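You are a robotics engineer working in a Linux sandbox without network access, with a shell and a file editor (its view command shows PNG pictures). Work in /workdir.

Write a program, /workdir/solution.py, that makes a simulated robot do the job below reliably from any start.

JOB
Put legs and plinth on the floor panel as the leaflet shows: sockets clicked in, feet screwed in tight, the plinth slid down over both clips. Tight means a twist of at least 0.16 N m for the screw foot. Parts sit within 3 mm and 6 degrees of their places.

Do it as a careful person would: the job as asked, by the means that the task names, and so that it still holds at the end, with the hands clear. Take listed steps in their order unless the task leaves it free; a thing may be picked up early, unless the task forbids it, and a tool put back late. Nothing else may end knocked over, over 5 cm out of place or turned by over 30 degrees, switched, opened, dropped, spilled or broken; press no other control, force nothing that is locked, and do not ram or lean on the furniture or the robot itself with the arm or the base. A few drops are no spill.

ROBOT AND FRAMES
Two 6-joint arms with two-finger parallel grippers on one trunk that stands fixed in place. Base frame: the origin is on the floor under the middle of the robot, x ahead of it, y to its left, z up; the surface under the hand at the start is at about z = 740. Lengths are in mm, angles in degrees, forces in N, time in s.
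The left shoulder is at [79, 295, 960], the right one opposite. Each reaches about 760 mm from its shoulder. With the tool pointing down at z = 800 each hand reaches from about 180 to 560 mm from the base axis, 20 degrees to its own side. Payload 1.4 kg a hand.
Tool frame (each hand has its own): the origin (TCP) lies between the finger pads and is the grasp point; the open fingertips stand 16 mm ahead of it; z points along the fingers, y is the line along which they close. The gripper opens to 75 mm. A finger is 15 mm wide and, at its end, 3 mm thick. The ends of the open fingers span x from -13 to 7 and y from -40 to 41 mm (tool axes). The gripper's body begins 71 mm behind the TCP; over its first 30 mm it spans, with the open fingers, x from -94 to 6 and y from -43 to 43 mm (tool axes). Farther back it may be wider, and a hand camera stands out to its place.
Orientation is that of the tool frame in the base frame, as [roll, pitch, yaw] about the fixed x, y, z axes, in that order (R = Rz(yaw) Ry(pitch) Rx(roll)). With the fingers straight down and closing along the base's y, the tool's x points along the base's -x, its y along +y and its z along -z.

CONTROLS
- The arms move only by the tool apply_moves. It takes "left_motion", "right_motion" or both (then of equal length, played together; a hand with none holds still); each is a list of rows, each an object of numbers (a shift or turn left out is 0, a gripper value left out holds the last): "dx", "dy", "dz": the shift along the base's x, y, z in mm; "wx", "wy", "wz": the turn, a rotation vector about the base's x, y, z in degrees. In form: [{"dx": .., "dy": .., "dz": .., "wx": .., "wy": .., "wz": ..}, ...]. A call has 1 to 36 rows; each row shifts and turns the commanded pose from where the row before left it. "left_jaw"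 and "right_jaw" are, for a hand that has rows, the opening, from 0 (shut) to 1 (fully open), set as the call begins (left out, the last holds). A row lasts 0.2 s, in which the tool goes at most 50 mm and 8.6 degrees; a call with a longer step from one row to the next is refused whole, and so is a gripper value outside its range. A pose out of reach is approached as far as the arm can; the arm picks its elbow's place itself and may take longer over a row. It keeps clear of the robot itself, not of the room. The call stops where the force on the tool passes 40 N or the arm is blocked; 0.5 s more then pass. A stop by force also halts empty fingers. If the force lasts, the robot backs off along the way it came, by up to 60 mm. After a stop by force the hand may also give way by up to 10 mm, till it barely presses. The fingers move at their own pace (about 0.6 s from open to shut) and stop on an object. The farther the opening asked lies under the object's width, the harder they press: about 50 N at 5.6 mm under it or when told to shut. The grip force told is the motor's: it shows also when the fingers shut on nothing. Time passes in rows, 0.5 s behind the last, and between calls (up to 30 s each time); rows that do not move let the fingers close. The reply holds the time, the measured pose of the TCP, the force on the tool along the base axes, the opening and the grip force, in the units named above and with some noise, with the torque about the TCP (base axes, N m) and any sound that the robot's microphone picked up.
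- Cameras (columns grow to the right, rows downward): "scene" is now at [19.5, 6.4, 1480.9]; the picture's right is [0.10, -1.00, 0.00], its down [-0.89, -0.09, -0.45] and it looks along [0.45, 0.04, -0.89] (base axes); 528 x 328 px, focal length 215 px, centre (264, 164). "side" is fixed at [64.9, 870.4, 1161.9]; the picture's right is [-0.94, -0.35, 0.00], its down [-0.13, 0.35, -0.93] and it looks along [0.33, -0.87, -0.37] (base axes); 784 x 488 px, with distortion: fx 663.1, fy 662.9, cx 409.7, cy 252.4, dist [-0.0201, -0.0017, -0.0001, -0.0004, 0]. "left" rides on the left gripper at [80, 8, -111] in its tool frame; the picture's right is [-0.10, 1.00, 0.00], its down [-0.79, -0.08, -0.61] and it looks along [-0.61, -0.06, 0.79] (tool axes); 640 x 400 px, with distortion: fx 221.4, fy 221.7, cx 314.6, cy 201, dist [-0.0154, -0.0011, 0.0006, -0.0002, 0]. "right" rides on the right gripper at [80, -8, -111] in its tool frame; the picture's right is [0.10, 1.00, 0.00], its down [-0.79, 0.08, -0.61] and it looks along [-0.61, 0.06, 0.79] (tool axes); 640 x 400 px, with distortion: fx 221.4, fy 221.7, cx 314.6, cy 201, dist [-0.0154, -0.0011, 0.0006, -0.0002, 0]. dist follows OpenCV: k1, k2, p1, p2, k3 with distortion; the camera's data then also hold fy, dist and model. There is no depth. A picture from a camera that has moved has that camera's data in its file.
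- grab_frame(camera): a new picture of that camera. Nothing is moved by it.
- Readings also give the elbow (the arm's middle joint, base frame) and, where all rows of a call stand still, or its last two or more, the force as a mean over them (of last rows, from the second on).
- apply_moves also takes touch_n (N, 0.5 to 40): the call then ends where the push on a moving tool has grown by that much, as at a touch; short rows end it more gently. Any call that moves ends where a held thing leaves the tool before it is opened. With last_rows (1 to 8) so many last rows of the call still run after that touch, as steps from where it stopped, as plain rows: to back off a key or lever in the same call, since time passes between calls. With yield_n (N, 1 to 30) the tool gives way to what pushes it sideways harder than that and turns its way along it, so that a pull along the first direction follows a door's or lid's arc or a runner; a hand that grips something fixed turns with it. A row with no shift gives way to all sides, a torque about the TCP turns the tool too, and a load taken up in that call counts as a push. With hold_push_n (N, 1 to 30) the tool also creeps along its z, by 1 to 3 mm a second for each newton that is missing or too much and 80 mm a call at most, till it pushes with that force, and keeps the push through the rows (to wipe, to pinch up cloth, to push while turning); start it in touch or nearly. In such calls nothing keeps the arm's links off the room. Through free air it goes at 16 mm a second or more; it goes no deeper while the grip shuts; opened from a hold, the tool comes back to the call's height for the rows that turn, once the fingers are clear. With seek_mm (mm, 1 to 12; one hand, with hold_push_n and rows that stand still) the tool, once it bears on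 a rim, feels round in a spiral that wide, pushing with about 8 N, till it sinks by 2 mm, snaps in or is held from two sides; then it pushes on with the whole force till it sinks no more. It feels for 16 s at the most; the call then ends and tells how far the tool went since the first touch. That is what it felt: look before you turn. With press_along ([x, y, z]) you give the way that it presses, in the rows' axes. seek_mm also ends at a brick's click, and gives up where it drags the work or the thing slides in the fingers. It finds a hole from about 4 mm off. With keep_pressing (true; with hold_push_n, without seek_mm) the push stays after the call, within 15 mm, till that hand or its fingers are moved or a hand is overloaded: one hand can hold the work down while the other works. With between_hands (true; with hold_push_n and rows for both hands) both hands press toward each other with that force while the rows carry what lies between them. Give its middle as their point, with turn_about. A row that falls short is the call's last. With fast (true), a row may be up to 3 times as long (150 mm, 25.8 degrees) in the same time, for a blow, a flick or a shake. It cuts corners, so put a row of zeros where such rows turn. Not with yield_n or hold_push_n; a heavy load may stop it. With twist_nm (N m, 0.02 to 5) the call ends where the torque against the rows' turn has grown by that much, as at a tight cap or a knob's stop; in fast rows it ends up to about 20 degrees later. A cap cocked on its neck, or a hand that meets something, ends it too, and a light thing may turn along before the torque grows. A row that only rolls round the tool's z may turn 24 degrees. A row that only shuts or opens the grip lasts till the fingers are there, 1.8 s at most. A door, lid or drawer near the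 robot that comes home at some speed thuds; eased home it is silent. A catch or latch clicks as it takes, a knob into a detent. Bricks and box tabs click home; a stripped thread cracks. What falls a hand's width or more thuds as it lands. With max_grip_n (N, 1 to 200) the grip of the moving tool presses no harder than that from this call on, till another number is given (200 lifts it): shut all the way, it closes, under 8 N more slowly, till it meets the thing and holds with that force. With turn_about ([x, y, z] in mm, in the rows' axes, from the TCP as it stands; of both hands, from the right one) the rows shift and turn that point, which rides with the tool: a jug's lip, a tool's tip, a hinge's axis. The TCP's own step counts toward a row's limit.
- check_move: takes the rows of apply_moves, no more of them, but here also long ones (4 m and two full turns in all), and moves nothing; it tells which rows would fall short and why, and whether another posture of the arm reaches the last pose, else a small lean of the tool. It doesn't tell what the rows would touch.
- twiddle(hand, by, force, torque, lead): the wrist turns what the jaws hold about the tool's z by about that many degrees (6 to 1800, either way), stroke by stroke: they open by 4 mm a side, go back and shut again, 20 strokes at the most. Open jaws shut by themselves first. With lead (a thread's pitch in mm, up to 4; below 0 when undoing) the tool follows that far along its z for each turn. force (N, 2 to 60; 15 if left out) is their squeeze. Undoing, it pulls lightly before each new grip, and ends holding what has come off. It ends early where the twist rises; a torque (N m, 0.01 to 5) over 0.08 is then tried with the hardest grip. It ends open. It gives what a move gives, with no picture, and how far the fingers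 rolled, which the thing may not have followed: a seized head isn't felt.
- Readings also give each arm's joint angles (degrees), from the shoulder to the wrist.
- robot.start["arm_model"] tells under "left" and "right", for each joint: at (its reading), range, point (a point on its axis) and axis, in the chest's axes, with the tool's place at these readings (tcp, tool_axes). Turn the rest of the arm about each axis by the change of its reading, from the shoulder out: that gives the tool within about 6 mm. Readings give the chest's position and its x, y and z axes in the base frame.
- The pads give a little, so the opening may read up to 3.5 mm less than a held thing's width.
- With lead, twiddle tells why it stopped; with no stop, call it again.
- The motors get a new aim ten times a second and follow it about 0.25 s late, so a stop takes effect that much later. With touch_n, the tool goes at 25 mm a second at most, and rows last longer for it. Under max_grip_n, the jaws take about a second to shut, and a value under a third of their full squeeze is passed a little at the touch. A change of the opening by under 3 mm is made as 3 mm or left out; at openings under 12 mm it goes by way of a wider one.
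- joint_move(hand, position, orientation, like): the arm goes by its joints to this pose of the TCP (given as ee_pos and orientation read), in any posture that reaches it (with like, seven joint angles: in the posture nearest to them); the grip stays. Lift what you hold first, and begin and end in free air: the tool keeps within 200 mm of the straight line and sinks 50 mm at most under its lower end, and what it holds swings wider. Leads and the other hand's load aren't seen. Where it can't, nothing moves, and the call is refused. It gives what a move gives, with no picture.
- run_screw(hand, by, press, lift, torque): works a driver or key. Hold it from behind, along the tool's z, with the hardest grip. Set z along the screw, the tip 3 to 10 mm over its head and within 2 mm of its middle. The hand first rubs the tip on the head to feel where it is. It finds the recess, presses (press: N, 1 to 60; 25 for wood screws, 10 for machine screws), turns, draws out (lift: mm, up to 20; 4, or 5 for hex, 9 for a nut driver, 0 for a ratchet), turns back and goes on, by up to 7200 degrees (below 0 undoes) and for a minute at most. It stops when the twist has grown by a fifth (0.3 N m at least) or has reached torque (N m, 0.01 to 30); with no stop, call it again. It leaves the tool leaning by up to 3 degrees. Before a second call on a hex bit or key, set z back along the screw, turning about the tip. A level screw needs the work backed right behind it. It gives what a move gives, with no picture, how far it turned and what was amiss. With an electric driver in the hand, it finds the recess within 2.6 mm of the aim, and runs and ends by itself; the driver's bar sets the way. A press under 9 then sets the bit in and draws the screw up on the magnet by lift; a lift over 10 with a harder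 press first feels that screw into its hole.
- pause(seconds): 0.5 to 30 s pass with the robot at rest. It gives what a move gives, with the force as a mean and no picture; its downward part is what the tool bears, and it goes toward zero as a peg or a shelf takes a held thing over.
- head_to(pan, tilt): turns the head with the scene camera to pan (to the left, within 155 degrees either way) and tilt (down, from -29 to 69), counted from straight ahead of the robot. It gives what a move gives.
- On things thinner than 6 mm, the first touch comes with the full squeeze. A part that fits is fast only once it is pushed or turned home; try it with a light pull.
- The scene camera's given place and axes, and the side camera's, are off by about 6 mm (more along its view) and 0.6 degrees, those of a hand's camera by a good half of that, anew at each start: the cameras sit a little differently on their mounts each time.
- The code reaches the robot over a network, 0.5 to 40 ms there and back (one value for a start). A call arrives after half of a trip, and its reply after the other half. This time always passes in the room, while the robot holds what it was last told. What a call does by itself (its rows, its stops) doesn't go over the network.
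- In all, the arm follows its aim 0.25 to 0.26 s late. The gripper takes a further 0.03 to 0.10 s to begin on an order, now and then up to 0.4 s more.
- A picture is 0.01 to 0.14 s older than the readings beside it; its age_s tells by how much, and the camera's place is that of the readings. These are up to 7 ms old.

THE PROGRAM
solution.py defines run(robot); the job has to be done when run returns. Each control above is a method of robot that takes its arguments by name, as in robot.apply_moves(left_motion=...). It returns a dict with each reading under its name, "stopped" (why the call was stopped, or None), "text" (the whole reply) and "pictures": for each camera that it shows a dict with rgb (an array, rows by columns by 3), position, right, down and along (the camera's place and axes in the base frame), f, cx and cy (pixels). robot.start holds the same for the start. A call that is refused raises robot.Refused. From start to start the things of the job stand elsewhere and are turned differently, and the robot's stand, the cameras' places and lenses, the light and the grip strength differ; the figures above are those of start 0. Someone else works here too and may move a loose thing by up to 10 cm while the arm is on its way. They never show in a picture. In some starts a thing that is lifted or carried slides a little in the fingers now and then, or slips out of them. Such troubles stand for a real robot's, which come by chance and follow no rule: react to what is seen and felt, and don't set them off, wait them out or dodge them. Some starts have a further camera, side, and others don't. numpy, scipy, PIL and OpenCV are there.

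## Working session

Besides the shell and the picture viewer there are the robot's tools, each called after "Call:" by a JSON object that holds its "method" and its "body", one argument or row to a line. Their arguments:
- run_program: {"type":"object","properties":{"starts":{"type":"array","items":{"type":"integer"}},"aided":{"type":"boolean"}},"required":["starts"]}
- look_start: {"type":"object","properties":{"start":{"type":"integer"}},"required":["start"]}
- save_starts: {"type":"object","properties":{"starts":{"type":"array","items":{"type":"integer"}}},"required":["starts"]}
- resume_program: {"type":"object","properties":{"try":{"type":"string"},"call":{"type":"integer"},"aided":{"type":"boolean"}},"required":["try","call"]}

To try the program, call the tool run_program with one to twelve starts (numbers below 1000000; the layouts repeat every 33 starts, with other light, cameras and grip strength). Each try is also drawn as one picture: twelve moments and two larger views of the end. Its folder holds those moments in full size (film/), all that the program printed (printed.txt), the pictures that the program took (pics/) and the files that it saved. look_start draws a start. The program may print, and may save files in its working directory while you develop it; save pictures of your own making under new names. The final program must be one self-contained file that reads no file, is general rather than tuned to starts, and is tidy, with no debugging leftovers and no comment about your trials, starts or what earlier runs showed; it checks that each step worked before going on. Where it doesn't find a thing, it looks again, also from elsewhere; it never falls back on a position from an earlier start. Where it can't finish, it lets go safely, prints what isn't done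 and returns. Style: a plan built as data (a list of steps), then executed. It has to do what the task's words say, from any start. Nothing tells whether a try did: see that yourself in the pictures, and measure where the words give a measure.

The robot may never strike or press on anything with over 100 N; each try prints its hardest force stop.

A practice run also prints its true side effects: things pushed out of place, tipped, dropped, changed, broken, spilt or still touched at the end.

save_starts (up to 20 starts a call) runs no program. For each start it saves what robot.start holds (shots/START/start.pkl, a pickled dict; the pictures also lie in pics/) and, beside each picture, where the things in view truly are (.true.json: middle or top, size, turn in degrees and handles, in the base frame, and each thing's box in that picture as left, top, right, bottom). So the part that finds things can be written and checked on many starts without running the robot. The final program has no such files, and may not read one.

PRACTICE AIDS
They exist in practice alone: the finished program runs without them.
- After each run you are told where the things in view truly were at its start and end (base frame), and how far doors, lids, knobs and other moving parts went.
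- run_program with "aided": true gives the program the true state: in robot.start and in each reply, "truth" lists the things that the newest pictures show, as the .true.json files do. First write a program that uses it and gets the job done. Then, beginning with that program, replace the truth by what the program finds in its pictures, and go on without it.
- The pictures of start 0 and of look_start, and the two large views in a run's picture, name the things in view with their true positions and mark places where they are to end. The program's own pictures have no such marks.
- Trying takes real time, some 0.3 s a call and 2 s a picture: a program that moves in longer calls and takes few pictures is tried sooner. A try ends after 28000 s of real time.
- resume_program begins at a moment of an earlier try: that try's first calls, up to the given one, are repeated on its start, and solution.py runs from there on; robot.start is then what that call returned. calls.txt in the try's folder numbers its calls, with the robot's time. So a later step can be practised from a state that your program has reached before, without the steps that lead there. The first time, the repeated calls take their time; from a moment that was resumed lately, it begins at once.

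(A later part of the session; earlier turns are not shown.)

```bash
cd /workdir; cat > tr.py <<'E'
import json,pickle
def truth(s):
    th={}
    for c in ['scene','left','right','side']:
        try: t=json.load(open(f'/workdir/shots/{s}/pics/000_{c}.true.json'))['things']
        except: continue
        for x in t: th[(x['name'],tuple(x['centre']))]=x
    return [th[k] for k in sorted(th)]
def start(s): return pickle.load(open(f'/workdir/shots/{s}/start.pkl','rb'))
E
python3 - <<'E'
from tr import *
import os
for s in range(36):
    if not os.path.exists(f'shots/{s}'): continue
    T=truth(s); d=start(s)
    print('START',s,len(T),list(d['pictures']),d['left_ee_pos'],d['right_ee_pos'])
    for n in ['floor panel','leg socket','leg tube','plinth clip','screw foot','short plinth']:
        print('   ',n[-6:],' | '.join('%d %d %d y%d t%d'%(*x['centre'],x['yaw'],x['tilt']) for x in T if x['name']==n))
    print('   other',[x for x in T if x['name'] not in ['floor panel','leg socket','leg tube','plinth clip','screw foot','short plinth']]) if len(T)!=16 else 0
E
```

```text
START 0 16 ['scene', 'right', 'left', 'side'] [323.8, 223.1, 994.4] [314.1, -109.9, 960.7]
     panel 418 -4 749 y-92 t0
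    socket 295 308 768 y-90 t0 | 346 405 767 y-156 t23 | 404 303 768 y12 t0 | 482 408 767 y-50 t3
    g tube 217 418 794 y-140 t0 | 324 222 795 y-90 t0 | 396 222 795 y-90 t0 | 553 254 785 y9 t0
    h clip 512 -229 756 y141 t21 | 523 -325 753 y41 t14
    w foot 268 -223 771 y-90 t0 | 313 -313 770 y-83 t2 | 355 -223 771 y-90 t0 | 414 -304 770 y-173 t0
    plinth 360 -403 799 y0 t0
START 1 16 ['scene', 'right', 'left', 'side'] [293.3, 159.3, 990.0] [311.5, -117.6, 960.2]
     panel 426 -7 749 y-88 t0
    socket 339 447 763 y110 t22 | 345 308 768 y-90 t0 | 475 308 768 y-90 t0 | 475 395 768 y-90 t0
    g tube 261 266 794 y-50 t0 | 374 222 795 y-90 t0 | 484 185 794 y-49 t0 | 574 282 785 y0 t0
    h clip 557 -337 756 y-41 t0 | 613 -227 747 y95 t0
    w foot 318 -310 771 y-90 t0 | 318 -223 771 y-90 t0 | 405 -310 771 y-90 t0 | 405 -223 771 y-90 t0
    plinth 410 -403 799 y0 t0
START 2 16 ['scene', 'right', 'left', 'side'] [301.8, 141.8, 960.2] [305.8, -133.0, 960.0]
     panel 410 0 749 y-90 t0
    socket 345 308 768 y-90 t0 | 377 374 767 y102 t23 | 475 308 768 y-90 t0 | 580 353 758 y1 t23
    g tube 274 383 794 y-21 t0 | 344 196 794 y-155 t0 | 446 222 795 y-90 t0 | 645 217 757 y90 t90
    h clip 500 -310 756 y90 t0 | 627 -207 747 y-11 t0
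    w foot 314 -340 770 y-23 t3 | 318 -223 771 y-90 t0 | 405 -310 771 y-90 t0 | 456 -197 770 y-5 t0
    plinth 410 -403 799 y0 t0
START 3 16 ['scene', 'right', 'left', 'side'] [229.6, 494.9, 993.9] [286.7, -425.2, 958.1]
     panel 440 52 749 y-93 t0
    socket 344 478 767 y18 t23 | 392 371 768 y-91 t0 | 522 368 768 y-91 t0 | 615 404 763 y112 t11
    g tube 420 285 795 y-91 t0 | 443 451 794 y159 t0 | 528 279 794 y-104 t2 | 645 242 785 y-67 t0
    h clip 550 -175 756 y90 t0 | 619 -244 754 y100 t14
    w foot 368 -260 771 y-90 t0 | 368 -173 771 y-90 t0 | 455 -260 771 y-90 t0 | 455 -173 771 y-90 t0
    plinth 460 -353 799 y0 t0
START 4 16 ['scene', 'right', 'left', 'side'] [362.9, 224.3, 957.4] [259.0, -86.5, 1005.7]
     panel 410 0 749 y-90 t0
    socket 348 313 768 y-91 t0 | 379 422 767 y-144 t23 | 457 299 768 y-63 t0 | 522 394 768 y-97 t1
    g tube 285 199 794 y123 t2 | 344 199 794 y16 t0 | 429 195 794 y57 t0 | 653 170 757 y93 t90
    h clip 505 -220 756 y-114 t0 | 556 -342 756 y-58 t0
    w foot 318 -310 771 y-90 t0 | 364 -210 770 y17 t0 | 405 -310 771 y-90 t0 | 479 -292 770 y-90 t0
    plinth 438 -500 752 y2 t90
START 5 16 ['scene', 'right', 'left', 'side'] [376.9, 212.3, 959.7] [275.3, -448.4, 979.3]
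     panel 460 0 749 y-90 t0
    socket 424 291 767 y115 t24 | 435 437 763 y-175 t11 | 570 297 767 y7 t23 | 575 392 767 y148 t23
    g tube 341 255 794 y9 t2 | 399 192 794 y-6 t0 | 506 186 794 y-168 t0 | 636 213 785 y-127 t0
    h clip 612 -316 756 y60 t18 | 621 -221 753 y166 t19
    w foot 368 -310 771 y-90 t0 | 368 -223 771 y-90 t0 | 515 -302 770 y-45 t0 | 539 -210 770 y-139 t0
    plinth 460 -403 799 y0 t0
START 6 16 ['scene', 'right', 'left', 'side'] [250.0, 477.9, 1004.9] [325.0, -78.6, 959.6]
     panel 503 3 749 y-91 t0
    socket 445 308 768 y-90 t0 | 513 400 767 y-156 t23 | 575 308 768 y-90 t0 | 679 386 758 y-22 t0
    g tube 371 271 794 y30 t0 | 474 222 795 y-90 t0 | 546 222 795 y-90 t0 | 700 208 785 y-117 t0
    h clip 567 -237 756 y179 t0 | 722 -230 747 y134 t0
    w foot 410 -319 771 y-90 t0 | 410 -232 771 y-90 t0 | 497 -319 771 y-90 t0 | 497 -232 771 y-90 t0
    plinth 503 -413 799 y0 t0
START 7 16 ['scene', 'right', 'left', 'side'] [319.4, 232.5, 960.3] [294.0, -409.3, 956.8]
     panel 410 50 749 y-90 t0
    socket 306 374 767 y-31 t23 | 336 492 763 y41 t14 | 437 349 767 y16 t23 | 501 461 768 y-49 t3
    g tube 289 239 794 y-2 t0 | 374 272 795 y-90 t0 | 521 366 794 y-134 t0 | 580 315 785 y-104 t0
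    h clip 485 -284 756 y-77 t0 | 627 -138 747 y123 t0
    w foot 309 -143 770 y176 t2 | 318 -260 771 y-90 t0 | 405 -260 771 y-90 t0 | 482 -206 770 y-178 t0
    plinth 432 -459 752 y-6 t90
START 8 16 ['scene', 'right', 'left', 'side'] [305.1, 315.9, 1030.3] [270.7, -30.4, 960.0]
     panel 344 105 749 y-90 t0
    socket 257 499 767 y-170 t23 | 295 408 768 y-90 t0 | 425 408 768 y-90 t0 | 526 487 758 y179 t0
    g tube 252 322 795 y-90 t0 | 324 322 795 y-90 t0 | 396 322 795 y-90 t0 | 506 320 794 y-106 t0
    h clip 493 -205 756 y153 t0 | 504 -105 756 y132 t0
    w foot 277 -218 771 y-90 t0 | 277 -131 771 y-90 t0 | 364 -131 771 y-90 t0 | 414 -215 770 y1 t0
    plinth 438 -328 799 y-12 t0
START 9 16 ['scene', 'right', 'left', 'side'] [226.8, 497.1, 994.5] [288.4, -421.6, 957.4]
     panel 510 50 749 y-90 t0
    socket 445 358 768 y-90 t0 | 498 448 767 y-176 t23 | 575 358 768 y-90 t0 | 606 458 768 y76 t2
    g tube 394 438 794 y-90 t0 | 474 272 795 y-90 t0 | 536 184 774 y180 t90 | 674 309 785 y65 t0
    h clip 670 -266 753 y-17 t17 | 760 -170 747 y6 t0
    w foot 412 -145 770 y7 t3 | 497 -288 770 y172 t3 | 505 -173 771 y-90 t0 | 585 -244 770 y-151 t0
    plinth 510 -353 799 y0 t0
START 10 16 ['scene', 'right', 'left', 'side'] [233.9, 494.3, 959.5] [285.1, -428.5, 957.8]
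     panel 538 44 749 y-178 t0
    socket 448 492 763 y46 t22 | 495 383 767 y21 t23 | 672 455 763 y-131 t11 | 684 348 758 y-15 t23
    g tube 365 355 794 y114 t0 | 452 243 794 y165 t0 | 564 320 794 y-171 t0 | 708 263 785 y129 t0
    h clip 619 -243 756 y-31 t0 | 723 -172 747 y-145 t0
    w foot 411 -291 770 y164 t2 | 418 -173 771 y-90 t0 | 505 -260 771 y-90 t0 | 505 -173 771 y-90 t0
    plinth 510 -353 799 y0 t0
START 11 16 ['scene', 'right', 'left', 'side'] [337.6, 205.3, 959.8] [322.3, -86.5, 959.8]
     panel 437 43 749 y-92 t0
    socket 383 444 768 y-86 t0 | 390 358 768 y-86 t0 | 569 457 767 y-170 t23 | 605 364 763 y50 t11
    g tube 310 394 794 y34 t0 | 380 238 794 y-163 t0 | 518 313 794 y116 t0 | 632 274 785 y39 t0
    h clip 533 -291 756 y-178 t0 | 585 -177 756 y-133 t0
    w foot 368 -260 771 y-90 t0 | 368 -173 771 y-90 t0 | 461 -290 770 y27 t2 | 485 -205 770 y84 t1
    plinth 537 -466 753 y-170 t90
START 12 16 ['scene', 'right', 'left', 'side'] [358.0, 253.6, 959.2] [314.6, -108.9, 960.1]
     panel 378 0 749 y-88 t0
    socket 228 446 763 y-145 t11 | 295 308 768 y-90 t0 | 387 287 767 y-175 t23 | 537 380 758 y-176 t0
    g tube 214 206 794 y-159 t0 | 324 222 795 y-90 t0 | 466 270 794 y99 t0 | 594 282 757 y90 t90
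    h clip 450 -310 756 y90 t0 | 523 -205 753 y-89 t13
    w foot 268 -310 771 y-90 t0 | 268 -223 771 y-90 t0 | 368 -282 770 y96 t2 | 374 -200 770 y15 t3
    plinth 386 -376 799 y1 t0
START 13 16 ['scene', 'right', 'left', 'side'] [318.1, 232.3, 1018.9] [262.9, -70.7, 1014.8]
     panel 424 51 749 y-6 t0
    socket 291 457 767 y-30 t2 | 475 358 768 y-90 t0 | 475 445 768 y-90 t0 | 569 388 763 y-105 t11
    g tube 374 272 795 y-90 t0 | 386 471 794 y-1 t0 | 446 272 795 y-90 t0 | 647 295 756 y97 t90
    h clip 500 -175 756 y90 t0 | 577 -252 752 y-121 t12
    w foot 318 -173 771 y-90 t0 | 328 -288 770 y30 t3 | 405 -173 771 y-90 t0 | 429 -294 770 y2 t2
    plinth 410 -353 799 y0 t0
START 14 16 ['scene', 'right', 'left', 'side'] [274.4, 187.6, 1010.1] [269.4, -44.2, 959.4]
     panel 360 50 749 y-90 t0
    socket 213 487 763 y91 t10 | 295 358 768 y-90 t0 | 401 349 768 y-124 t0 | 445 468 767 y81 t23
    g tube 223 240 794 y85 t0 | 301 182 774 y-179 t89 | 545 247 785 y72 t0 | 593 292 757 y-100 t90
    h clip 491 -271 756 y119 t0 | 556 -179 747 y-76 t0
    w foot 268 -260 771 y-90 t0 | 268 -173 771 y-90 t0 | 341 -147 770 y-8 t3 | 391 -243 770 y-175 t2
    plinth 358 -378 799 y0 t0
START 15 16 ['scene', 'right', 'left', 'side'] [295.1, 155.6, 1003.1] [305.1, -133.4, 959.8]
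     panel 450 -9 749 y-92 t0
    socket 351 274 767 y-79 t23 | 372 398 768 y-83 t2 | 472 314 768 y-87 t0 | 545 402 763 y-116 t11
    g tube 255 514 757 y3 t90 | 376 223 795 y-87 t0 | 551 301 794 y69 t0 | 583 202 785 y-19 t0
    h clip 492 -237 756 y90 t0 | 541 -315 756 y158 t0
    w foot 310 -322 771 y-90 t0 | 310 -235 771 y-90 t0 | 397 -322 771 y-90 t0 | 397 -235 771 y-90 t0
    plinth 482 -440 799 y157 t0
START 16 16 ['scene', 'right', 'left', 'side'] [282.9, 176.6, 995.9] [315.1, -108.9, 959.8]
     panel 395 0 749 y-86 t0
    socket 361 326 768 y-94 t0 | 499 289 767 y90 t23 | 514 448 763 y133 t22 | 603 324 758 y-53 t0
    g tube 384 238 795 y-94 t0 | 438 413 794 y-164 t0 | 456 233 795 y-94 t0 | 544 196 794 y-98 t2
    h clip 499 -297 756 y-22 t0 | 500 -225 756 y90 t0
    w foot 318 -310 771 y-90 t0 | 318 -223 771 y-90 t0 | 405 -310 771 y-90 t0 | 405 -223 771 y-90 t0
    plinth 369 -496 752 y1 t90
START 17 16 ['scene', 'right', 'left', 'side'] [329.0, 219.5, 960.0] [290.0, -422.4, 958.2]
     panel 460 50 749 y-90 t0
    socket 395 358 768 y-90 t0 | 421 497 763 y0 t11 | 474 371 767 y158 t23 | 616 465 763 y42 t22
    g tube 329 185 774 y-3 t89 | 424 272 795 y-90 t0 | 496 272 795 y-90 t0 | 678 216 757 y-93 t90
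    h clip 550 -289 756 y110 t0 | 711 -190 747 y-36 t0
    w foot 368 -173 771 y-90 t0 | 455 -260 771 y-90 t0 | 455 -173 771 y-90 t0 | 523 -179 770 y-1 t0
    plinth 460 -353 799 y0 t0
START 18 16 ['scene', 'right', 'left', 'side'] [227.6, 501.6, 959.6] [288.4, -420.2, 957.0]
     panel 427 45 749 y-90 t0
    socket 380 354 768 y-164 t12 | 387 510 758 y-98 t23 | 508 467 767 y39 t23 | 510 346 768 y-123 t2
    g tube 290 482 794 y122 t0 | 385 179 774 y178 t89 | 446 272 795 y-90 t0 | 586 271 785 y-26 t0
    h clip 500 -260 756 y90 t0 | 574 -194 753 y123 t12
    w foot 318 -260 771 y-90 t0 | 318 -173 771 y-90 t0 | 388 -290 770 y-3 t2 | 410 -208 770 y-60 t2
    plinth 410 -353 799 y0 t0
START 19 16 ['scene', 'right', 'left', 'side'] [342.4, 193.6, 960.9] [317.7, -102.4, 982.7]
     panel 523 -10 749 y-91 t0
    socket 410 447 764 y-75 t33 | 444 335 767 y-1 t0 | 579 318 767 y-104 t1 | 587 411 767 y179 t0
    g tube 320 194 794 y99 t0 | 364 270 794 y20 t0 | 490 146 773 y16 t61 | 594 213 794 y26 t3
    h clip 577 -308 756 y-157 t0 | 599 -202 756 y-103 t0
    w foot 368 -223 771 y-90 t0 | 380 -341 770 y-154 t2 | 455 -310 771 y-90 t0 | 455 -223 771 y-90 t0
    plinth 460 -403 799 y0 t0
START 20 16 ['scene', 'right', 'left', 'side'] [349.0, 245.7, 959.7] [269.7, -39.7, 959.4]
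     panel 436 47 749 y-88 t0
    socket 395 358 768 y-90 t0 | 395 445 768 y-90 t0 | 525 358 768 y-90 t0 | 604 473 763 y52 t22
    g tube 314 481 794 y151 t0 | 424 272 795 y-90 t0 | 496 272 795 y-90 t0 | 707 292 756 y-88 t90
    h clip 551 -240 756 y-72 t0 | 708 -212 747 y51 t0
    w foot 368 -260 771 y-90 t0 | 368 -173 771 y-90 t0 | 455 -260 771 y-90 t0 | 455 -173 771 y-90 t0
    plinth 545 -464 753 y179 t90
START 21 16 ['scene', 'right', 'left', 'side'] [315.4, 238.1, 991.5] [266.6, -57.1, 982.8]
     panel 334 45 749 y-90 t0
    socket 341 476 763 y-4 t13 | 385 329 767 y81 t23 | 425 445 768 y-90 t0 | 517 372 763 y45 t11
    g tube 214 418 794 y155 t0 | 271 320 794 y-22 t0 | 348 239 794 y-126 t0 | 553 268 785 y130 t0
    h clip 471 -248 756 y165 t0 | 484 -164 756 y-39 t0
    w foot 268 -260 771 y-90 t0 | 268 -173 771 y-90 t0 | 355 -260 771 y-90 t0 | 387 -154 770 y179 t2
    plinth 380 -463 757 y-15 t93
START 22 16 ['scene', 'right', 'left', 'side'] [294.2, 155.8, 983.3] [319.1, -98.5, 959.8]
     panel 384 -18 749 y-90 t0
    socket 277 428 763 y94 t11 | 359 331 768 y-151 t2 | 475 308 768 y-90 t0 | 475 395 768 y-90 t0
    g tube 266 349 794 y73 t0 | 456 184 794 y88 t0 | 545 309 794 y-5 t0 | 600 259 785 y-52 t0
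    h clip 500 -310 756 y90 t0 | 585 -265 747 y-4 t0
    w foot 318 -310 771 y-90 t0 | 318 -223 771 y-90 t0 | 405 -223 771 y-90 t0 | 418 -342 770 y0 t2
    plinth 410 -403 799 y0 t0
START 23 16 ['scene', 'right', 'left', 'side'] [331.8, 264.6, 960.9] [290.4, -419.9, 958.7]
     panel 427 48 749 y-7 t0
    socket 395 358 768 y-90 t0 | 424 489 765 y88 t45 | 583 456 767 y176 t23 | 616 355 763 y124 t11
    g tube 321 431 794 y78 t0 | 390 282 794 y-74 t0 | 522 325 794 y-121 t0 | 605 279 794 y-21 t0
    h clip 537 -215 756 y158 t0 | 671 -181 747 y-106 t0
    w foot 368 -260 771 y-90 t0 | 368 -173 771 y-90 t0 | 455 -260 771 y-90 t0 | 455 -173 771 y-90 t0
    plinth 458 -381 799 y156 t0
START 24 16 ['scene', 'right', 'left', 'side'] [321.7, 275.2, 960.1] [272.9, -11.8, 959.4]
     panel 360 50 749 y-90 t0
    socket 258 490 765 y-99 t45 | 273 395 767 y-85 t23 | 425 445 768 y-90 t0 | 494 351 763 y78 t11
    g tube 221 318 794 y124 t0 | 324 272 795 y-90 t0 | 426 238 794 y146 t0 | 579 284 757 y92 t90
    h clip 475 -267 756 y24 t0 | 619 -171 747 y179 t0
    w foot 264 -143 770 y3 t3 | 355 -260 771 y-90 t0 | 355 -173 771 y-90 t0 | 437 -164 770 y5 t0
    plinth 360 -353 799 y0 t0
START 25 16 ['scene', 'right', 'left', 'side'] [373.5, 252.6, 959.6] [324.3, -80.0, 959.6]
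     panel 360 50 749 y-90 t0
    socket 293 362 768 y-92 t0 | 310 496 765 y94 t45 | 423 358 768 y-92 t0 | 488 462 767 y161 t2
    g tube 230 488 794 y-179 t0 | 320 275 795 y-92 t0 | 552 305 785 y177 t0 | 605 366 757 y79 t90
    h clip 445 -289 756 y-27 t0 | 513 -184 755 y-106 t17
    w foot 268 -266 771 y-89 t0 | 295 -172 770 y-172 t2 | 349 -300 770 y-162 t2 | 409 -155 770 y30 t0
    plinth 361 -358 799 y1 t0
START 26 16 ['scene', 'right', 'left', 'side'] [281.0, 275.9, 959.6] [271.0, -30.1, 960.2]
     panel 380 89 749 y-92 t0
    socket 248 403 767 y-164 t23 | 308 549 763 y124 t22 | 425 495 768 y-90 t0 | 522 441 758 y0 t0
    g tube 216 511 794 y-164 t0 | 357 347 794 y19 t0 | 368 431 794 y-170 t0 | 549 341 785 y-105 t0
    h clip 450 -125 756 y90 t0 | 503 -200 756 y39 t0
    w foot 268 -210 771 y-90 t0 | 268 -123 771 y-90 t0 | 355 -123 771 y-90 t0 | 375 -240 770 y57 t2
    plinth 360 -303 799 y0 t0
START 27 16 ['scene', 'right', 'left', 'side'] [262.2, 458.2, 1013.8] [347.2, -186.8, 959.5]
     panel 443 -53 749 y-92 t0
    socket 333 314 767 y70 t0 | 525 258 768 y-90 t0 | 525 345 768 y-90 t0 | 629 297 758 y-12 t0
    g tube 327 235 794 y138 t0 | 458 183 794 y-1 t0 | 511 138 794 y-113 t0 | 607 203 794 y-99 t0
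    h clip 544 -249 756 y101 t0 | 589 -347 756 y-131 t0
    w foot 368 -360 771 y-90 t0 | 368 -273 771 y-90 t0 | 455 -273 771 y-90 t0 | 458 -393 770 y101 t2
    plinth 460 -453 799 y0 t0
START 28 16 ['scene', 'right', 'left', 'side'] [301.9, 141.9, 960.1] [309.4, -119.4, 993.0]
     panel 410 0 749 y-90 t0
    socket 309 446 763 y78 t13 | 337 316 768 y-87 t0 | 529 317 767 y88 t1 | 532 409 763 y-111 t10
    g tube 264 325 794 y-128 t0 | 333 193 794 y143 t0 | 453 199 794 y-93 t0 | 572 201 785 y-179 t0
    h clip 481 -296 756 y159 t0 | 598 -242 747 y18 t0
    w foot 318 -310 771 y-90 t0 | 344 -202 770 y-32 t2 | 405 -310 771 y-90 t0 | 439 -209 770 y174 t2
    plinth 365 -405 799 y165 t0
START 29 16 ['scene', 'right', 'left', 'side'] [308.2, 244.7, 1030.1] [268.0, -52.6, 993.4]
     panel 400 43 749 y-93 t0
    socket 229 409 767 y-8 t0 | 316 352 768 y8 t0 | 425 445 768 y-90 t0 | 522 377 758 y-3 t0
    g tube 214 284 794 y60 t0 | 384 355 794 y-36 t0 | 402 184 774 y-2 t89 | 443 327 794 y-124 t0
    h clip 450 -175 756 y90 t0 | 521 -245 753 y-58 t14
    w foot 268 -173 771 y-90 t0 | 293 -275 770 y9 t3 | 355 -173 771 y-90 t0 | 388 -274 770 y59 t2
    plinth 360 -353 799 y0 t0
START 30 16 ['scene', 'right', 'left', 'side'] [225.7, 498.7, 986.8] [269.2, -45.4, 959.9]
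     panel 460 50 749 y-90 t0
    socket 357 421 767 y81 t23 | 395 358 768 y-90 t0 | 581 474 767 y55 t0 | 598 384 767 y179 t0
    g tube 352 272 795 y-90 t0 | 449 180 774 y2 t89 | 496 272 795 y-90 t0 | 705 287 756 y-84 t90
    h clip 529 -238 756 y23 t0 | 626 -153 753 y118 t11
    w foot 363 -249 771 y-92 t0 | 366 -162 771 y-92 t0 | 450 -251 771 y-92 t0 | 453 -164 771 y-92 t0
    plinth 459 -380 799 y149 t0
START 31 16 ['scene', 'right', 'left', 'side'] [304.5, 252.4, 1024.6] [323.4, -83.6, 960.9]
     panel 431 43 749 y3 t0
    socket 345 358 768 y-90 t0 | 351 487 763 y58 t22 | 475 358 768 y-90 t0 | 578 459 758 y154 t0
    g tube 303 235 794 y-113 t0 | 379 235 794 y76 t0 | 446 272 795 y-90 t0 | 509 238 794 y63 t3
    h clip 525 -160 756 y-86 t0 | 528 -265 756 y-95 t0
    w foot 318 -260 771 y-90 t0 | 318 -173 771 y-90 t0 | 405 -260 771 y-90 t0 | 405 -173 771 y-90 t0
    plinth 410 -353 799 y0 t0
START 32 16 ['scene', 'right', 'left', 'side'] [331.0, 216.5, 959.9] [269.7, -36.7, 959.4]
     panel 360 50 749 y-90 t0
    socket 340 509 758 y-88 t23 | 356 394 767 y-159 t0 | 447 364 768 y-13 t0 | 503 474 763 y-126 t22
    g tube 215 382 794 y129 t0 | 370 242 794 y-81 t0 | 376 305 794 y161 t0 | 553 320 785 y-108 t0
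    h clip 457 -293 756 y8 t0 | 575 -206 747 y137 t0
    w foot 256 -197 771 y-88 t0 | 258 -284 771 y-88 t0 | 343 -195 771 y-88 t0 | 345 -282 771 y-88 t0
    plinth 353 -375 799 y2 t0
START 33 16 ['scene', 'right', 'left', 'side'] [279.3, 179.4, 1025.5] [279.1, -436.6, 959.4]
     panel 418 -4 749 y-92 t0
    socket 295 308 768 y-90 t0 | 346 405 767 y-156 t23 | 404 303 768 y12 t0 | 482 408 767 y-50 t3
    g tube 217 418 794 y-140 t0 | 324 222 795 y-90 t0 | 396 222 795 y-90 t0 | 553 254 785 y9 t0
    h clip 512 -229 756 y141 t21 | 523 -325 753 y41 t14
    w foot 268 -223 771 y-90 t0 | 313 -313 770 y-83 t2 | 355 -223 771 y-90 t0 | 414 -304 770 y-173 t0
    plinth 360 -403 799 y0 t0
START 34 16 ['scene', 'right', 'left', 'side'] [345.9, 188.7, 960.1] [251.9, -102.2, 1020.5]
     panel 426 -7 749 y-88 t0
    socket 339 447 763 y110 t22 | 345 308 768 y-90 t0 | 475 308 768 y-90 t0 | 475 395 768 y-90 t0
    g tube 261 266 794 y-50 t0 | 374 222 795 y-90 t0 | 484 185 794 y-49 t0 | 574 282 785 y0 t0
    h clip 557 -337 756 y-41 t0 | 613 -227 747 y95 t0
    w foot 318 -310 771 y-90 t0 | 318 -223 771 y-90 t0 | 405 -310 771 y-90 t0 | 405 -223 771 y-90 t0
    plinth 410 -403 799 y0 t0
START 35 16 ['scene', 'right', 'left', 'side'] [351.7, 177.5, 959.8] [320.6, -94.1, 960.0]
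     panel 410 0 749 y-90 t0
    socket 345 308 768 y-90 t0 | 377 374 767 y102 t23 | 475 308 768 y-90 t0 | 580 353 758 y1 t23
    g tube 274 383 794 y-21 t0 | 344 196 794 y-155 t0 | 446 222 795 y-90 t0 | 645 217 757 y90 t90
    h clip 500 -310 756 y90 t0 | 627 -207 747 y-11 t0
    w foot 314 -340 770 y-23 t3 | 318 -223 771 y-90 t0 | 405 -310 771 y-90 t0 | 456 -197 770 y-5 t0
    plinth 410 -403 799 y0 t0
```

```bash
cd /workdir; python3 - <<'E'
from tr import *
import numpy as np,cv2
ims=[start(s)['pictures']['scene']['rgb'][0:260,60:480] for s in [0,2,4,9,10,13,15,19,21,23,24,31]]
ims=[cv2.resize(i,None,fx=1.5,fy=1.5,interpolation=cv2.INTER_CUBIC) for i in ims]
cv2.imwrite('v/a.png',np.vstack([np.hstack(ims[i*3:i*3+3]) for i in range(4)])[:,:,::-1])
d=start(0)
def ray(p,u,v):
    r=p['right']*(u-p['cx'])/p['f']+p['down']*(v-p['cy'])/p['f']+p['along']; return r/np.linalg.norm(r)
def tri(a,b):
    A=np.zeros((3,3));B=np.zeros(3)
    for p,uv in ((d['pictures']['scene'],a),(d['pictures']['side'],b)):
        r=ray(p,*uv);M=np.eye(3)-np.outer(r,r);A+=M;B+=M@p['position']
    return np.linalg.solve(A,B)
print(tri((220,22),(42,120)),tri((335,25),(218,82)))
p=d['pictures']['side']
for uv in [(163,314),(298,224)]:
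    r=ray(p,*uv);print(p['position']+r*(740-p['position'][2])/r[2])
E
```

```text
[ 811.95909581  241.77924428 1012.11505948] [ 844.28738311 -175.45875251 1007.27394446]
[680.5300942  217.94063073 740.        ]
[ 695.15822114 -183.99630062  740.        ]
```

View /workdir/v/a.png

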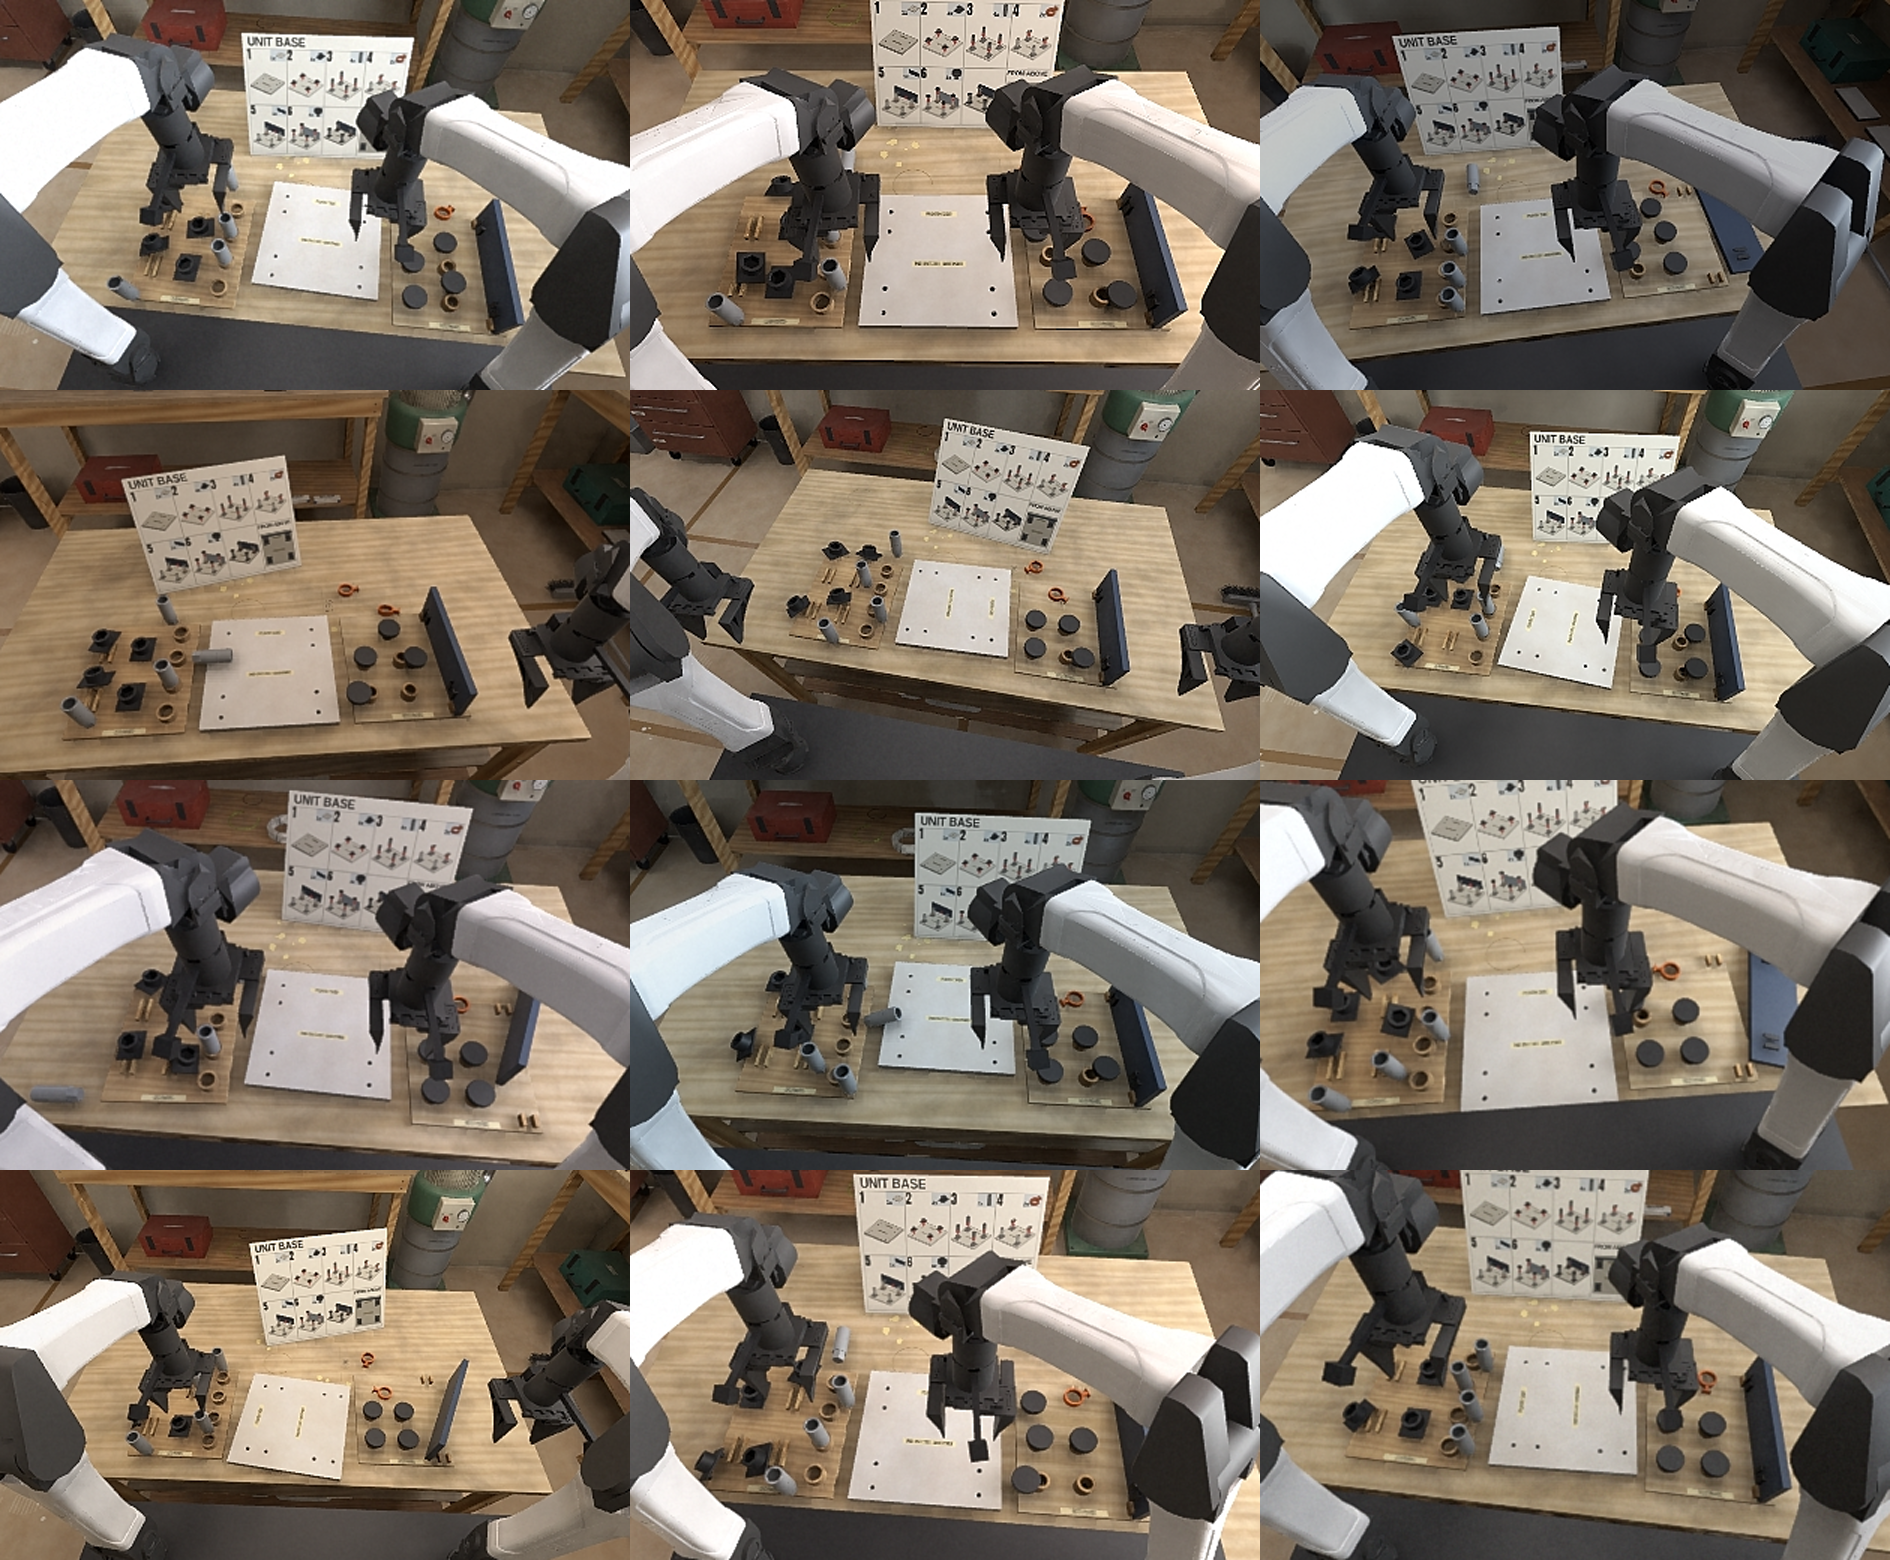

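```bash
cd /workdir; cat > base.py <<'E'
import numpy as np, cv2, pickle, time
from scipy.spatial.transform import Rotation as Rot
np.set_printoptions(precision=2,suppress=True,linewidth=160)
def rv(v): return Rot.from_rotvec(np.radians(np.array(v,float))).as_matrix()
def vr(R): return np.degrees(Rot.from_matrix(R).as_rotvec())
def rpy(o): return Rot.from_euler('xyz',o,degrees=True).as_matrix()
DOWN=np.diag([-1.,1,-1])
def tool(yaw=0,pitch=0,roll=0): return rv([0,0,yaw])@rv([0,-pitch,0])@rv([roll,0,0])@DOWN
class Arm:
    def __init__(s,robot,h,log):
        s.r=robot;s.h=h;s.log=log;s.last=robot.start;s.sync()
    def read(s,d=None):
        d=d or s.last
        return np.array(d[s.h+'_ee_pos'],float),rpy(d[s.h+'_orientation'])
    def sync(s): s.p,s.R=s.read()
    def rows(s,p,R,mm=40,deg=8,n=1):
        d=np.array(p,float)-s.p;w=vr(R@s.R.T)
        n=int(max(n,np.ceil(np.linalg.norm(d)/mm),np.ceil(np.linalg.norm(w)/deg)))
        return [dict(zip(['dx','dy','dz','wx','wy','wz'],map(float,np.r_[d,w]/n))) for _ in range(n)]
    def go(s,p,R=None,mm=40,deg=8,n=1,jaw=None,still=0,**k):
        R=s.R if R is None else R
        rows=s.rows(p,R,mm,deg,n)+[{}]*still
        if jaw is not None:k[s.h+'_jaw']=jaw
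        while rows:
            t=time.time()
            s.last=s.r.apply_moves(**{s.h+'_motion':rows[:36]},**k);rows=rows[36:]
            if s.last['stopped']: break
        s.p=np.array(p,float);s.R=R
        q,Q=s.read()
        print('go',s.h,s.p,'read',q,'derr',vr(Q@R.T),'F',s.last[s.h+'_force'],'open',s.last[s.h+'_opening'],s.last['stopped'],'t',s.last['time'],list(s.last.get('pictures',{})))
        s.log.append(('go',s.h,s.p,s.R,{a:b for a,b in s.last.items() if a!='pictures'}))
        return s.last
    def pic(s,cam=None):
        d=s.r.grab_frame(camera=cam or s.h);s.log.append(('pic',cam or s.h,d));return d
E
cat > exp.py <<'E'
def run(robot):
    log=[]
    L=Arm(robot,'left',log);R=Arm(robot,'right',log)
    R.go([300,-420,1000],tool(0))
    print(R.last['text'])
    def look(A,target,dist,Rt):
        # put target on the ray through pixel row ~100
        camp=np.array([80,8 if A.h=='left' else -8,-111.]);d=np.array([-0.61,0,0.79])-0.42*np.array([-0.79,0,-0.61]);d/=np.linalg.norm(d)
        A.go(np.array(target)-Rt@(camp+d*dist),Rt);x=A.pic();return x
    x=look(L,[750,20,870],330,tool(0,50))
    print(x['text'],list(x))
    for y in [150,50,-40,-130]:
        look(L,[775,y,915],175,tool(0,55))
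    for y in [-130,-40,50,150]:
        look(L,[715,y,800],175,tool(0,55))
    L.go([400,200,1000],tool(0))
    for t in [[346,405,767],[295,308,768],[482,408,767],[553,254,760]]:
        look(L,t,210,tool(0,10))
    L.go([300,420,1000],tool(0))
    for t in [[512,-229,756],[523,-325,753],[414,-304,770]]:
        look(R,t,190,tool(0,10))
    R.go([400,-200,960],tool(-60,0))
    look(R,[470,-400,770],220,tool(-90,40))
    R.go([400,-200,1000],tool(-60,0))
    R.go([300,-100,1000],tool(0,0))
    look(R,[418,0,758],330,tool(0,-5))
    pickle.dump(log,open('log.pkl','wb'))
E
cat base.py exp.py > solution.py
```

```text
(no output)
```

Call:
{"method": "run_program", "body": {
  "starts": [0],
  "aided": true
}}

```text
start 0: the program ran to its end; ended at 39 s after 42 calls; force stops 0; side effects: none; picture: runs/004_start0/film.png
truly, at the start (base frame, mm): floor panel middle [418.0, -4.0, 749.0], turned -92.0 degrees; leg tube middle [217.0, 418.0, 794.0], turned -140.0 degrees; plinth clip middle [512.0, -229.0, 756.0], turned 141.0 degrees; leg tube middle [324.0, 222.0, 795.0], turned -90.0 degrees; plinth clip middle [523.0, -325.0, 753.0], turned 41.0 degrees; leg tube middle [396.0, 222.0, 795.0], turned -90.0 degrees; leg tube middle [553.0, 254.0, 785.0], turned 9.0 degrees; short plinth middle [360.0, -403.0, 799.0], turned 0.0 degrees; leg socket middle [346.0, 405.0, 767.0], turned -156.0 degrees; leg socket middle [482.0, 408.0, 767.0], turned -50.0 degrees; leg socket middle [295.0, 308.0, 768.0], turned -90.0 degrees; leg socket middle [404.0, 303.0, 768.0], turned 12.0 degrees; screw foot middle [268.0, -223.0, 771.0], turned -90.0 degrees; screw foot middle [313.0, -313.0, 770.0], turned -83.0 degrees; screw foot middle [355.0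, -223.0, 771.0], turned -90.0 degrees; screw foot middle [414.0, -304.0, 770.0], turned -173.0 degrees
truly, at the end (base frame, mm): floor panel middle [418.0, -4.0, 749.0], turned -92.0 degrees; leg tube middle [217.0, 418.0, 794.0], turned -140.0 degrees; plinth clip middle [512.0, -229.0, 756.0], turned 141.0 degrees; leg tube middle [324.0, 222.0, 795.0], turned -90.0 degrees; plinth clip middle [523.0, -325.0, 753.0], turned 41.0 degrees; leg tube middle [396.0, 222.0, 795.0], turned -90.0 degrees; leg tube middle [553.0, 254.0, 785.0], turned 9.0 degrees; short plinth middle [360.0, -403.0, 799.0], turned 0.0 degrees; leg socket middle [346.0, 405.0, 767.0], turned -156.0 degrees; leg socket middle [482.0, 408.0, 767.0], turned -50.0 degrees; leg socket middle [295.0, 308.0, 768.0], turned -90.0 degrees; leg socket middle [404.0, 303.0, 768.0], turned 12.0 degrees; screw foot middle [268.0, -223.0, 771.0], turned -90.0 degrees; screw foot middle [313.0, -313.0, 770.0], turned -83.0 degrees; screw foot middle [355.0, -223.0, 771.0], turned -90.0 degrees; screw foot middle [414.0, -304.0, 770.0], turned -173.0 degrees
2  72.5 977.7] derr [ 0.19  3.3  -0.26] F [0.8, -0.8, -1.7] open 75.1 None t 7.7 []
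go left [ 747.48 -138.    977.03] read [ 664.6   68.1 1001.6] derr [-1.05  0.59 -0.37] F [-1.7, 1.3, 0.0] open 75.1 None t 8.5 []
go left [ 687.48 -138.    862.03] read [603.4  68.1 880.7] derr [-1.    0.99 -0.38] F [-2.9, 1.9, 0.2] open 75.1 None t 9.9 []
go left [687.48 -48.   862.03] read [598.1 159.5 864.4] derr [0.24 3.   0.12] F [0.3, 0.1, 0.7] open 75.1 None t 11.1 []
go left [687.48  42.   862.03] read [603.8 250.5 870.1] derr [-0.06  2.3   0.12] F [2.6, -0.9, -0.7] open 75.1 None t 12.3 []
go left [687.48 142.   862.03] read [602.1 348.9 870. ] derr [-0.06  2.1   0.22] F [-1.7, -0.4, 0.1] open 75.1 None t 13.5 []
go left [ 400.  200. 1000.] read [ 313.6  403.7 1006.8] derr [-0.51  2.2   0.31] F [-0.7, -1.0, -1.6] open 75.1 None t 15.9 []
go left [355.67 397.   862.07] read [270.2 600.1 872.1] derr [-0.1   2.2   0.28] F [-0.1, 0.7, 0.3] open 75.1 None t 17.8 []
go left [304.67 300.   863.07] read [219.1 507.8 870.2] derr [-0.2   2.1   0.27] F [0.9, 1.4, 0.6] open 75.1 None t 19.0 []
go left [491.67 400.   862.07] read [406.7 606.  873. ] derr [-0.3   1.9   0.15] F [-3.4, -2.5, 0.4] open 75.1 None t 20.8 []
go left [562.67 246.   855.07] read [477.8 452.  861.4] derr [-0.49  2.3  -0.08] F [3.6, 1.5, -0.2] open 75.1 None t 22.4 []
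go left [ 300.  420. 1000.] read [ 211.7  625.6 1005.9] derr [ 0.5   1.4  -0.01] F [-0.6, -1.7, -1.3] open 75.1 None t 24.8 []
go right [ 530.09 -221.    832.93] read [ 527.6 -220.4  834.7] derr [0.2  0.   0.23] F [-4.9, -0.9, -0.5] open 75.1 None t 27.2 []
go right [ 541.09 -317.    829.93] read [ 541.8 -318.1  832.8] derr [-0.1  -0.4  -0.02] F [-4.1, -0.1, -0.6] open 75.1 None t 28.4 []
go right [ 432.09 -296.    846.93] read [ 432.7 -296.   847.3] derr [0.2  0.   0.23] F [2.1, 0.4, 0.0] open 75.1 None t 29.6 []
go right [ 400. -200.  960.] read [ 399.7 -200.9  956.9] derr [-0.2   0.35 -0.  ] F [-0.4, 0.3, -0.1] open 75.1 None t 31.7 []
go right [ 478.   -352.66  862.92] read [ 478.  -350.8  861.8] derr [-0.    0.15  0.17] F [-1.7, 0.2, 0.0] open 75.1 None t 33.7 []
go right [ 400. -200. 1000.] read [ 399.6 -201.4  997.4] derr [-0.37  0.25 -0.4 ] F [-0.1, 0.1, -0.8] open 75.1 None t 35.7 []
go right [ 300. -100. 1000.] read [ 300.4 -101.3  999. ] derr [ 0.   0.1 -0.1] F [-2.5, -0.5, -1.2] open 75.1 None t 37.8 []
go right [431.33   8.   965.54] read [352.3 -59.3 984.2] derr [ 0.39 -3.7  -0.22] F [-0.9, -0.9, -0.5] open 75.1 None t 39.0 []
```

```bash
cd /workdir; ls runs/004_start0 runs/004_start0/pics | head -80; head -c 5000 runs/004_start0/printed.txt; head -20 runs/004_start0/calls.txt | cut -c1-250
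```

```text
runs/004_start0:
calls.txt
film
film.png
log.pkl
pics
printed.txt
solution.py

runs/004_start0/pics:
000_left.json
000_left.png
000_right.json
000_right.png
000_scene.json
000_scene.png
000_side.json
000_side.png
003_left.json
003_left.png
006_left.json
006_left.png
008_left.json
008_left.png
010_left.json
010_left.png
012_left.json
012_left.png
014_left.json
014_left.png
016_left.json
016_left.png
019_left.json
019_left.png
021_left.json
021_left.png
025_left.json
025_left.png
027_left.json
027_left.png
029_left.json
029_left.png
031_left.json
031_left.png
035_right.json
035_right.png
037_right.json
037_right.png
039_right.json
039_right.png
043_right.json
043_right.png
048_right.json
048_right.png
go right [ 300. -420. 1000.] read [ 300.  -421.1  999.9] derr [-0.2  0.  -0.2] F [-1.9, 0.4, -1.7] open 75.1 None t 2.2 []
time: 2.2
left_ee_pos: [323.8, 223.2, 994.4]
left_orientation: [180.0, -0.7, -179.9]
left_force: [0.0, -1.3, -0.2]
left_torque: [0.02, 0.01, 0.0]
left_opening: 75.1
left_gripper_force: 0.1
left_joint angles: [13.9, 10.5, 0.0, 90.0, 80.2, 89.8, 14.0]
left_elbow: [126.0, 284.0, 1220.0]
right_ee_pos: [300.0, -421.1, 999.9]
right_orientation: [-179.8, 0.0, 179.8]
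right_force: [-1.9, 0.4, -1.7]
right_torque: [-0.02, -0.03, -0.02]
right_opening: 75.1
right_gripper_force: 0.0
right_joint angles: [-23.0, 8.0, 0.0, 91.5, 80.4, 90.2, -22.8]
right_elbow: [112.2, -322.0, 1221.1]
right joints allow a turn about the tool's z of: [150.0, -100.0]
chest position: [-0.1, -0.1, 959.9]
chest axes: [[1.0, 0.0, 0.0], [0.0, 1.0, 0.0], [0.0, 0.0, 1.0]]
head pan, tilt: [5.5, 63.0]
go left [587.64  12.   999.97] read [ 586.5   12.4 1005. ] derr [-0.38 -0.4   0.24] F [1.9, -1.6, 1.0] open 75.1 None t 4.5 []
taken ['stopped', 'text', 'taken', 'truth', 'pictures']
go left [747.48 142.   977.03] read [665.6  78.3 987.8] derr [-0.06  2.5   0.02] F [1.2, 0.2, -1.6] open 75.1 None t 6.1 []
go left [747.48  42.   977.03] read [664.5  76.4 979. ] derr [ 0.31  3.4  -0.1 ] F [1.5, -0.6, -0.7] open 75.1 None t 6.9 []
go left [747.48 -48.   977.03] read [664.2  72.5 977.7] derr [ 0.19  3.3  -0.26] F [0.8, -0.8, -1.7] open 75.1 None t 7.7 []
go left [ 747.48 -138.    977.03] read [ 664.6   68.1 1001.6] derr [-1.05  0.59 -0.37] F [-1.7, 1.3, 0.0] open 75.1 None t 8.5 []
go left [ 687.48 -138.    862.03] read [603.4  68.1 880.7] derr [-1.    0.99 -0.38] F [-2.9, 1.9, 0.2] open 75.1 None t 9.9 []
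go left [687.48 -48.   862.03] read [598.1 159.5 864.4] derr [0.24 3.   0.12] F [0.3, 0.1, 0.7] open 75.1 None t 11.1 []
go left [687.48  42.   862.03] read [603.8 250.5 870.1] derr [-0.06  2.3   0.12] F [2.6, -0.9, -0.7] open 75.1 None t 12.3 []
go left [687.48 142.   862.03] read [602.1 348.9 870. ] derr [-0.06  2.1   0.22] F [-1.7, -0.4, 0.1] open 75.1 None t 13.5 []
go left [ 400.  200. 1000.] read [ 313.6  403.7 1006.8] derr [-0.51  2.2   0.31] F [-0.7, -1.0, -1.6] open 75.1 None t 15.9 []
go left [355.67 397.   862.07] read [270.2 600.1 872.1] derr [-0.1   2.2   0.28] F [-0.1, 0.7, 0.3] open 75.1 None t 17.8 []
go left [304.67 300.   863.07] read [219.1 507.8 870.2] derr [-0.2   2.1   0.27] F [0.9, 1.4, 0.6] open 75.1 None t 19.0 []
go left [491.67 400.   862.07] read [406.7 606.  873. ] derr [-0.3   1.9   0.15] F [-3.4, -2.5, 0.4] open 75.1 None t 20.8 []
go left [562.67 246.   855.07] read [477.8 452.  861.4] derr [-0.49  2.3  -0.08] F [3.6, 1.5, -0.2] open 75.1 None t 22.4 []
go left [ 300.  420. 1000.] read [ 211.7  625.6 1005.9] derr [ 0.5   1.4  -0.01] F [-0.6, -1.7, -1.3] open 75.1 None t 24.8 []
go right [ 530.09 -221.    832.93] read [ 527.6 -220.4  834.7] derr [0.2  0.   0.23] F [-4.9, -0.9, -0.5] open 75.1 None t 27.2 []
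go right [ 541.09 -317.    829.93] read [ 541.8 -318.1  832.8] derr [-0.1  -0.4  -0.02] F [-4.1, -0.1, -0.6] open 75.1 None t 28.4 []
go right [ 432.09 -296.    846.93] read [ 432.7 -296.   847.3] derr [0.2  0.   0.23] F [2.1, 0.4, 0.0] open 75.1 None t 29.6 []
go right [ 400. -200.  960.] read [ 399.7 -200.9  956.9] derr [-0.2   0.35 -0.  ] F [-0.4, 0.3, -0.1] open 75.1 None t 31.7 []
go right [ 478.   -352.66  862.92] read [ 478.  -350.8  861.8] derr [-0.    0.15  0.17] F [-1.7, 0.2, 0.0] open 75.1 None t 33.7 []
go right [ 400. -200. 1000.] read [ 399.6 -201.4  997.4] derr [-0.37  0.25 -0.4 ] F [-0.1, 0.1, -0.8] open 75.1 None t 35.7 []
go right [ 300. -100. 1000.] read [ 300.4 -101.3  999. ] derr [ 0.   0.1 -0.1] F [-2.5, -0.5, -1.2] open 75.1 None t 37.8 []
go right [431.33   8.   965.54] read [352.3 -59.3 984.2] derr [ 0.39 -3.7  -0.22] F [-0.9, -0.9, -0.5] open 75.1 None t 39.0 []
1 2.2 s apply_moves
2 4.5 s apply_moves
3 4.6 s grab_frame
4 6.1 s apply_moves
5 6.2 s grab_frame
6 6.9 s apply_moves
7 7.0 s grab_frame
8 7.7 s apply_moves
9 7.8 s grab_frame
10 8.5 s apply_moves
11 8.5 s grab_frame
12 9.9 s apply_moves
13 9.9 s grab_frame
14 11.1 s apply_moves
15 11.1 s grab_frame
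16 12.3 s apply_moves
17 12.3 s grab_frame
18 13.5 s apply_moves
19 13.5 s grab_frame
20 15.9 s apply_moves
```

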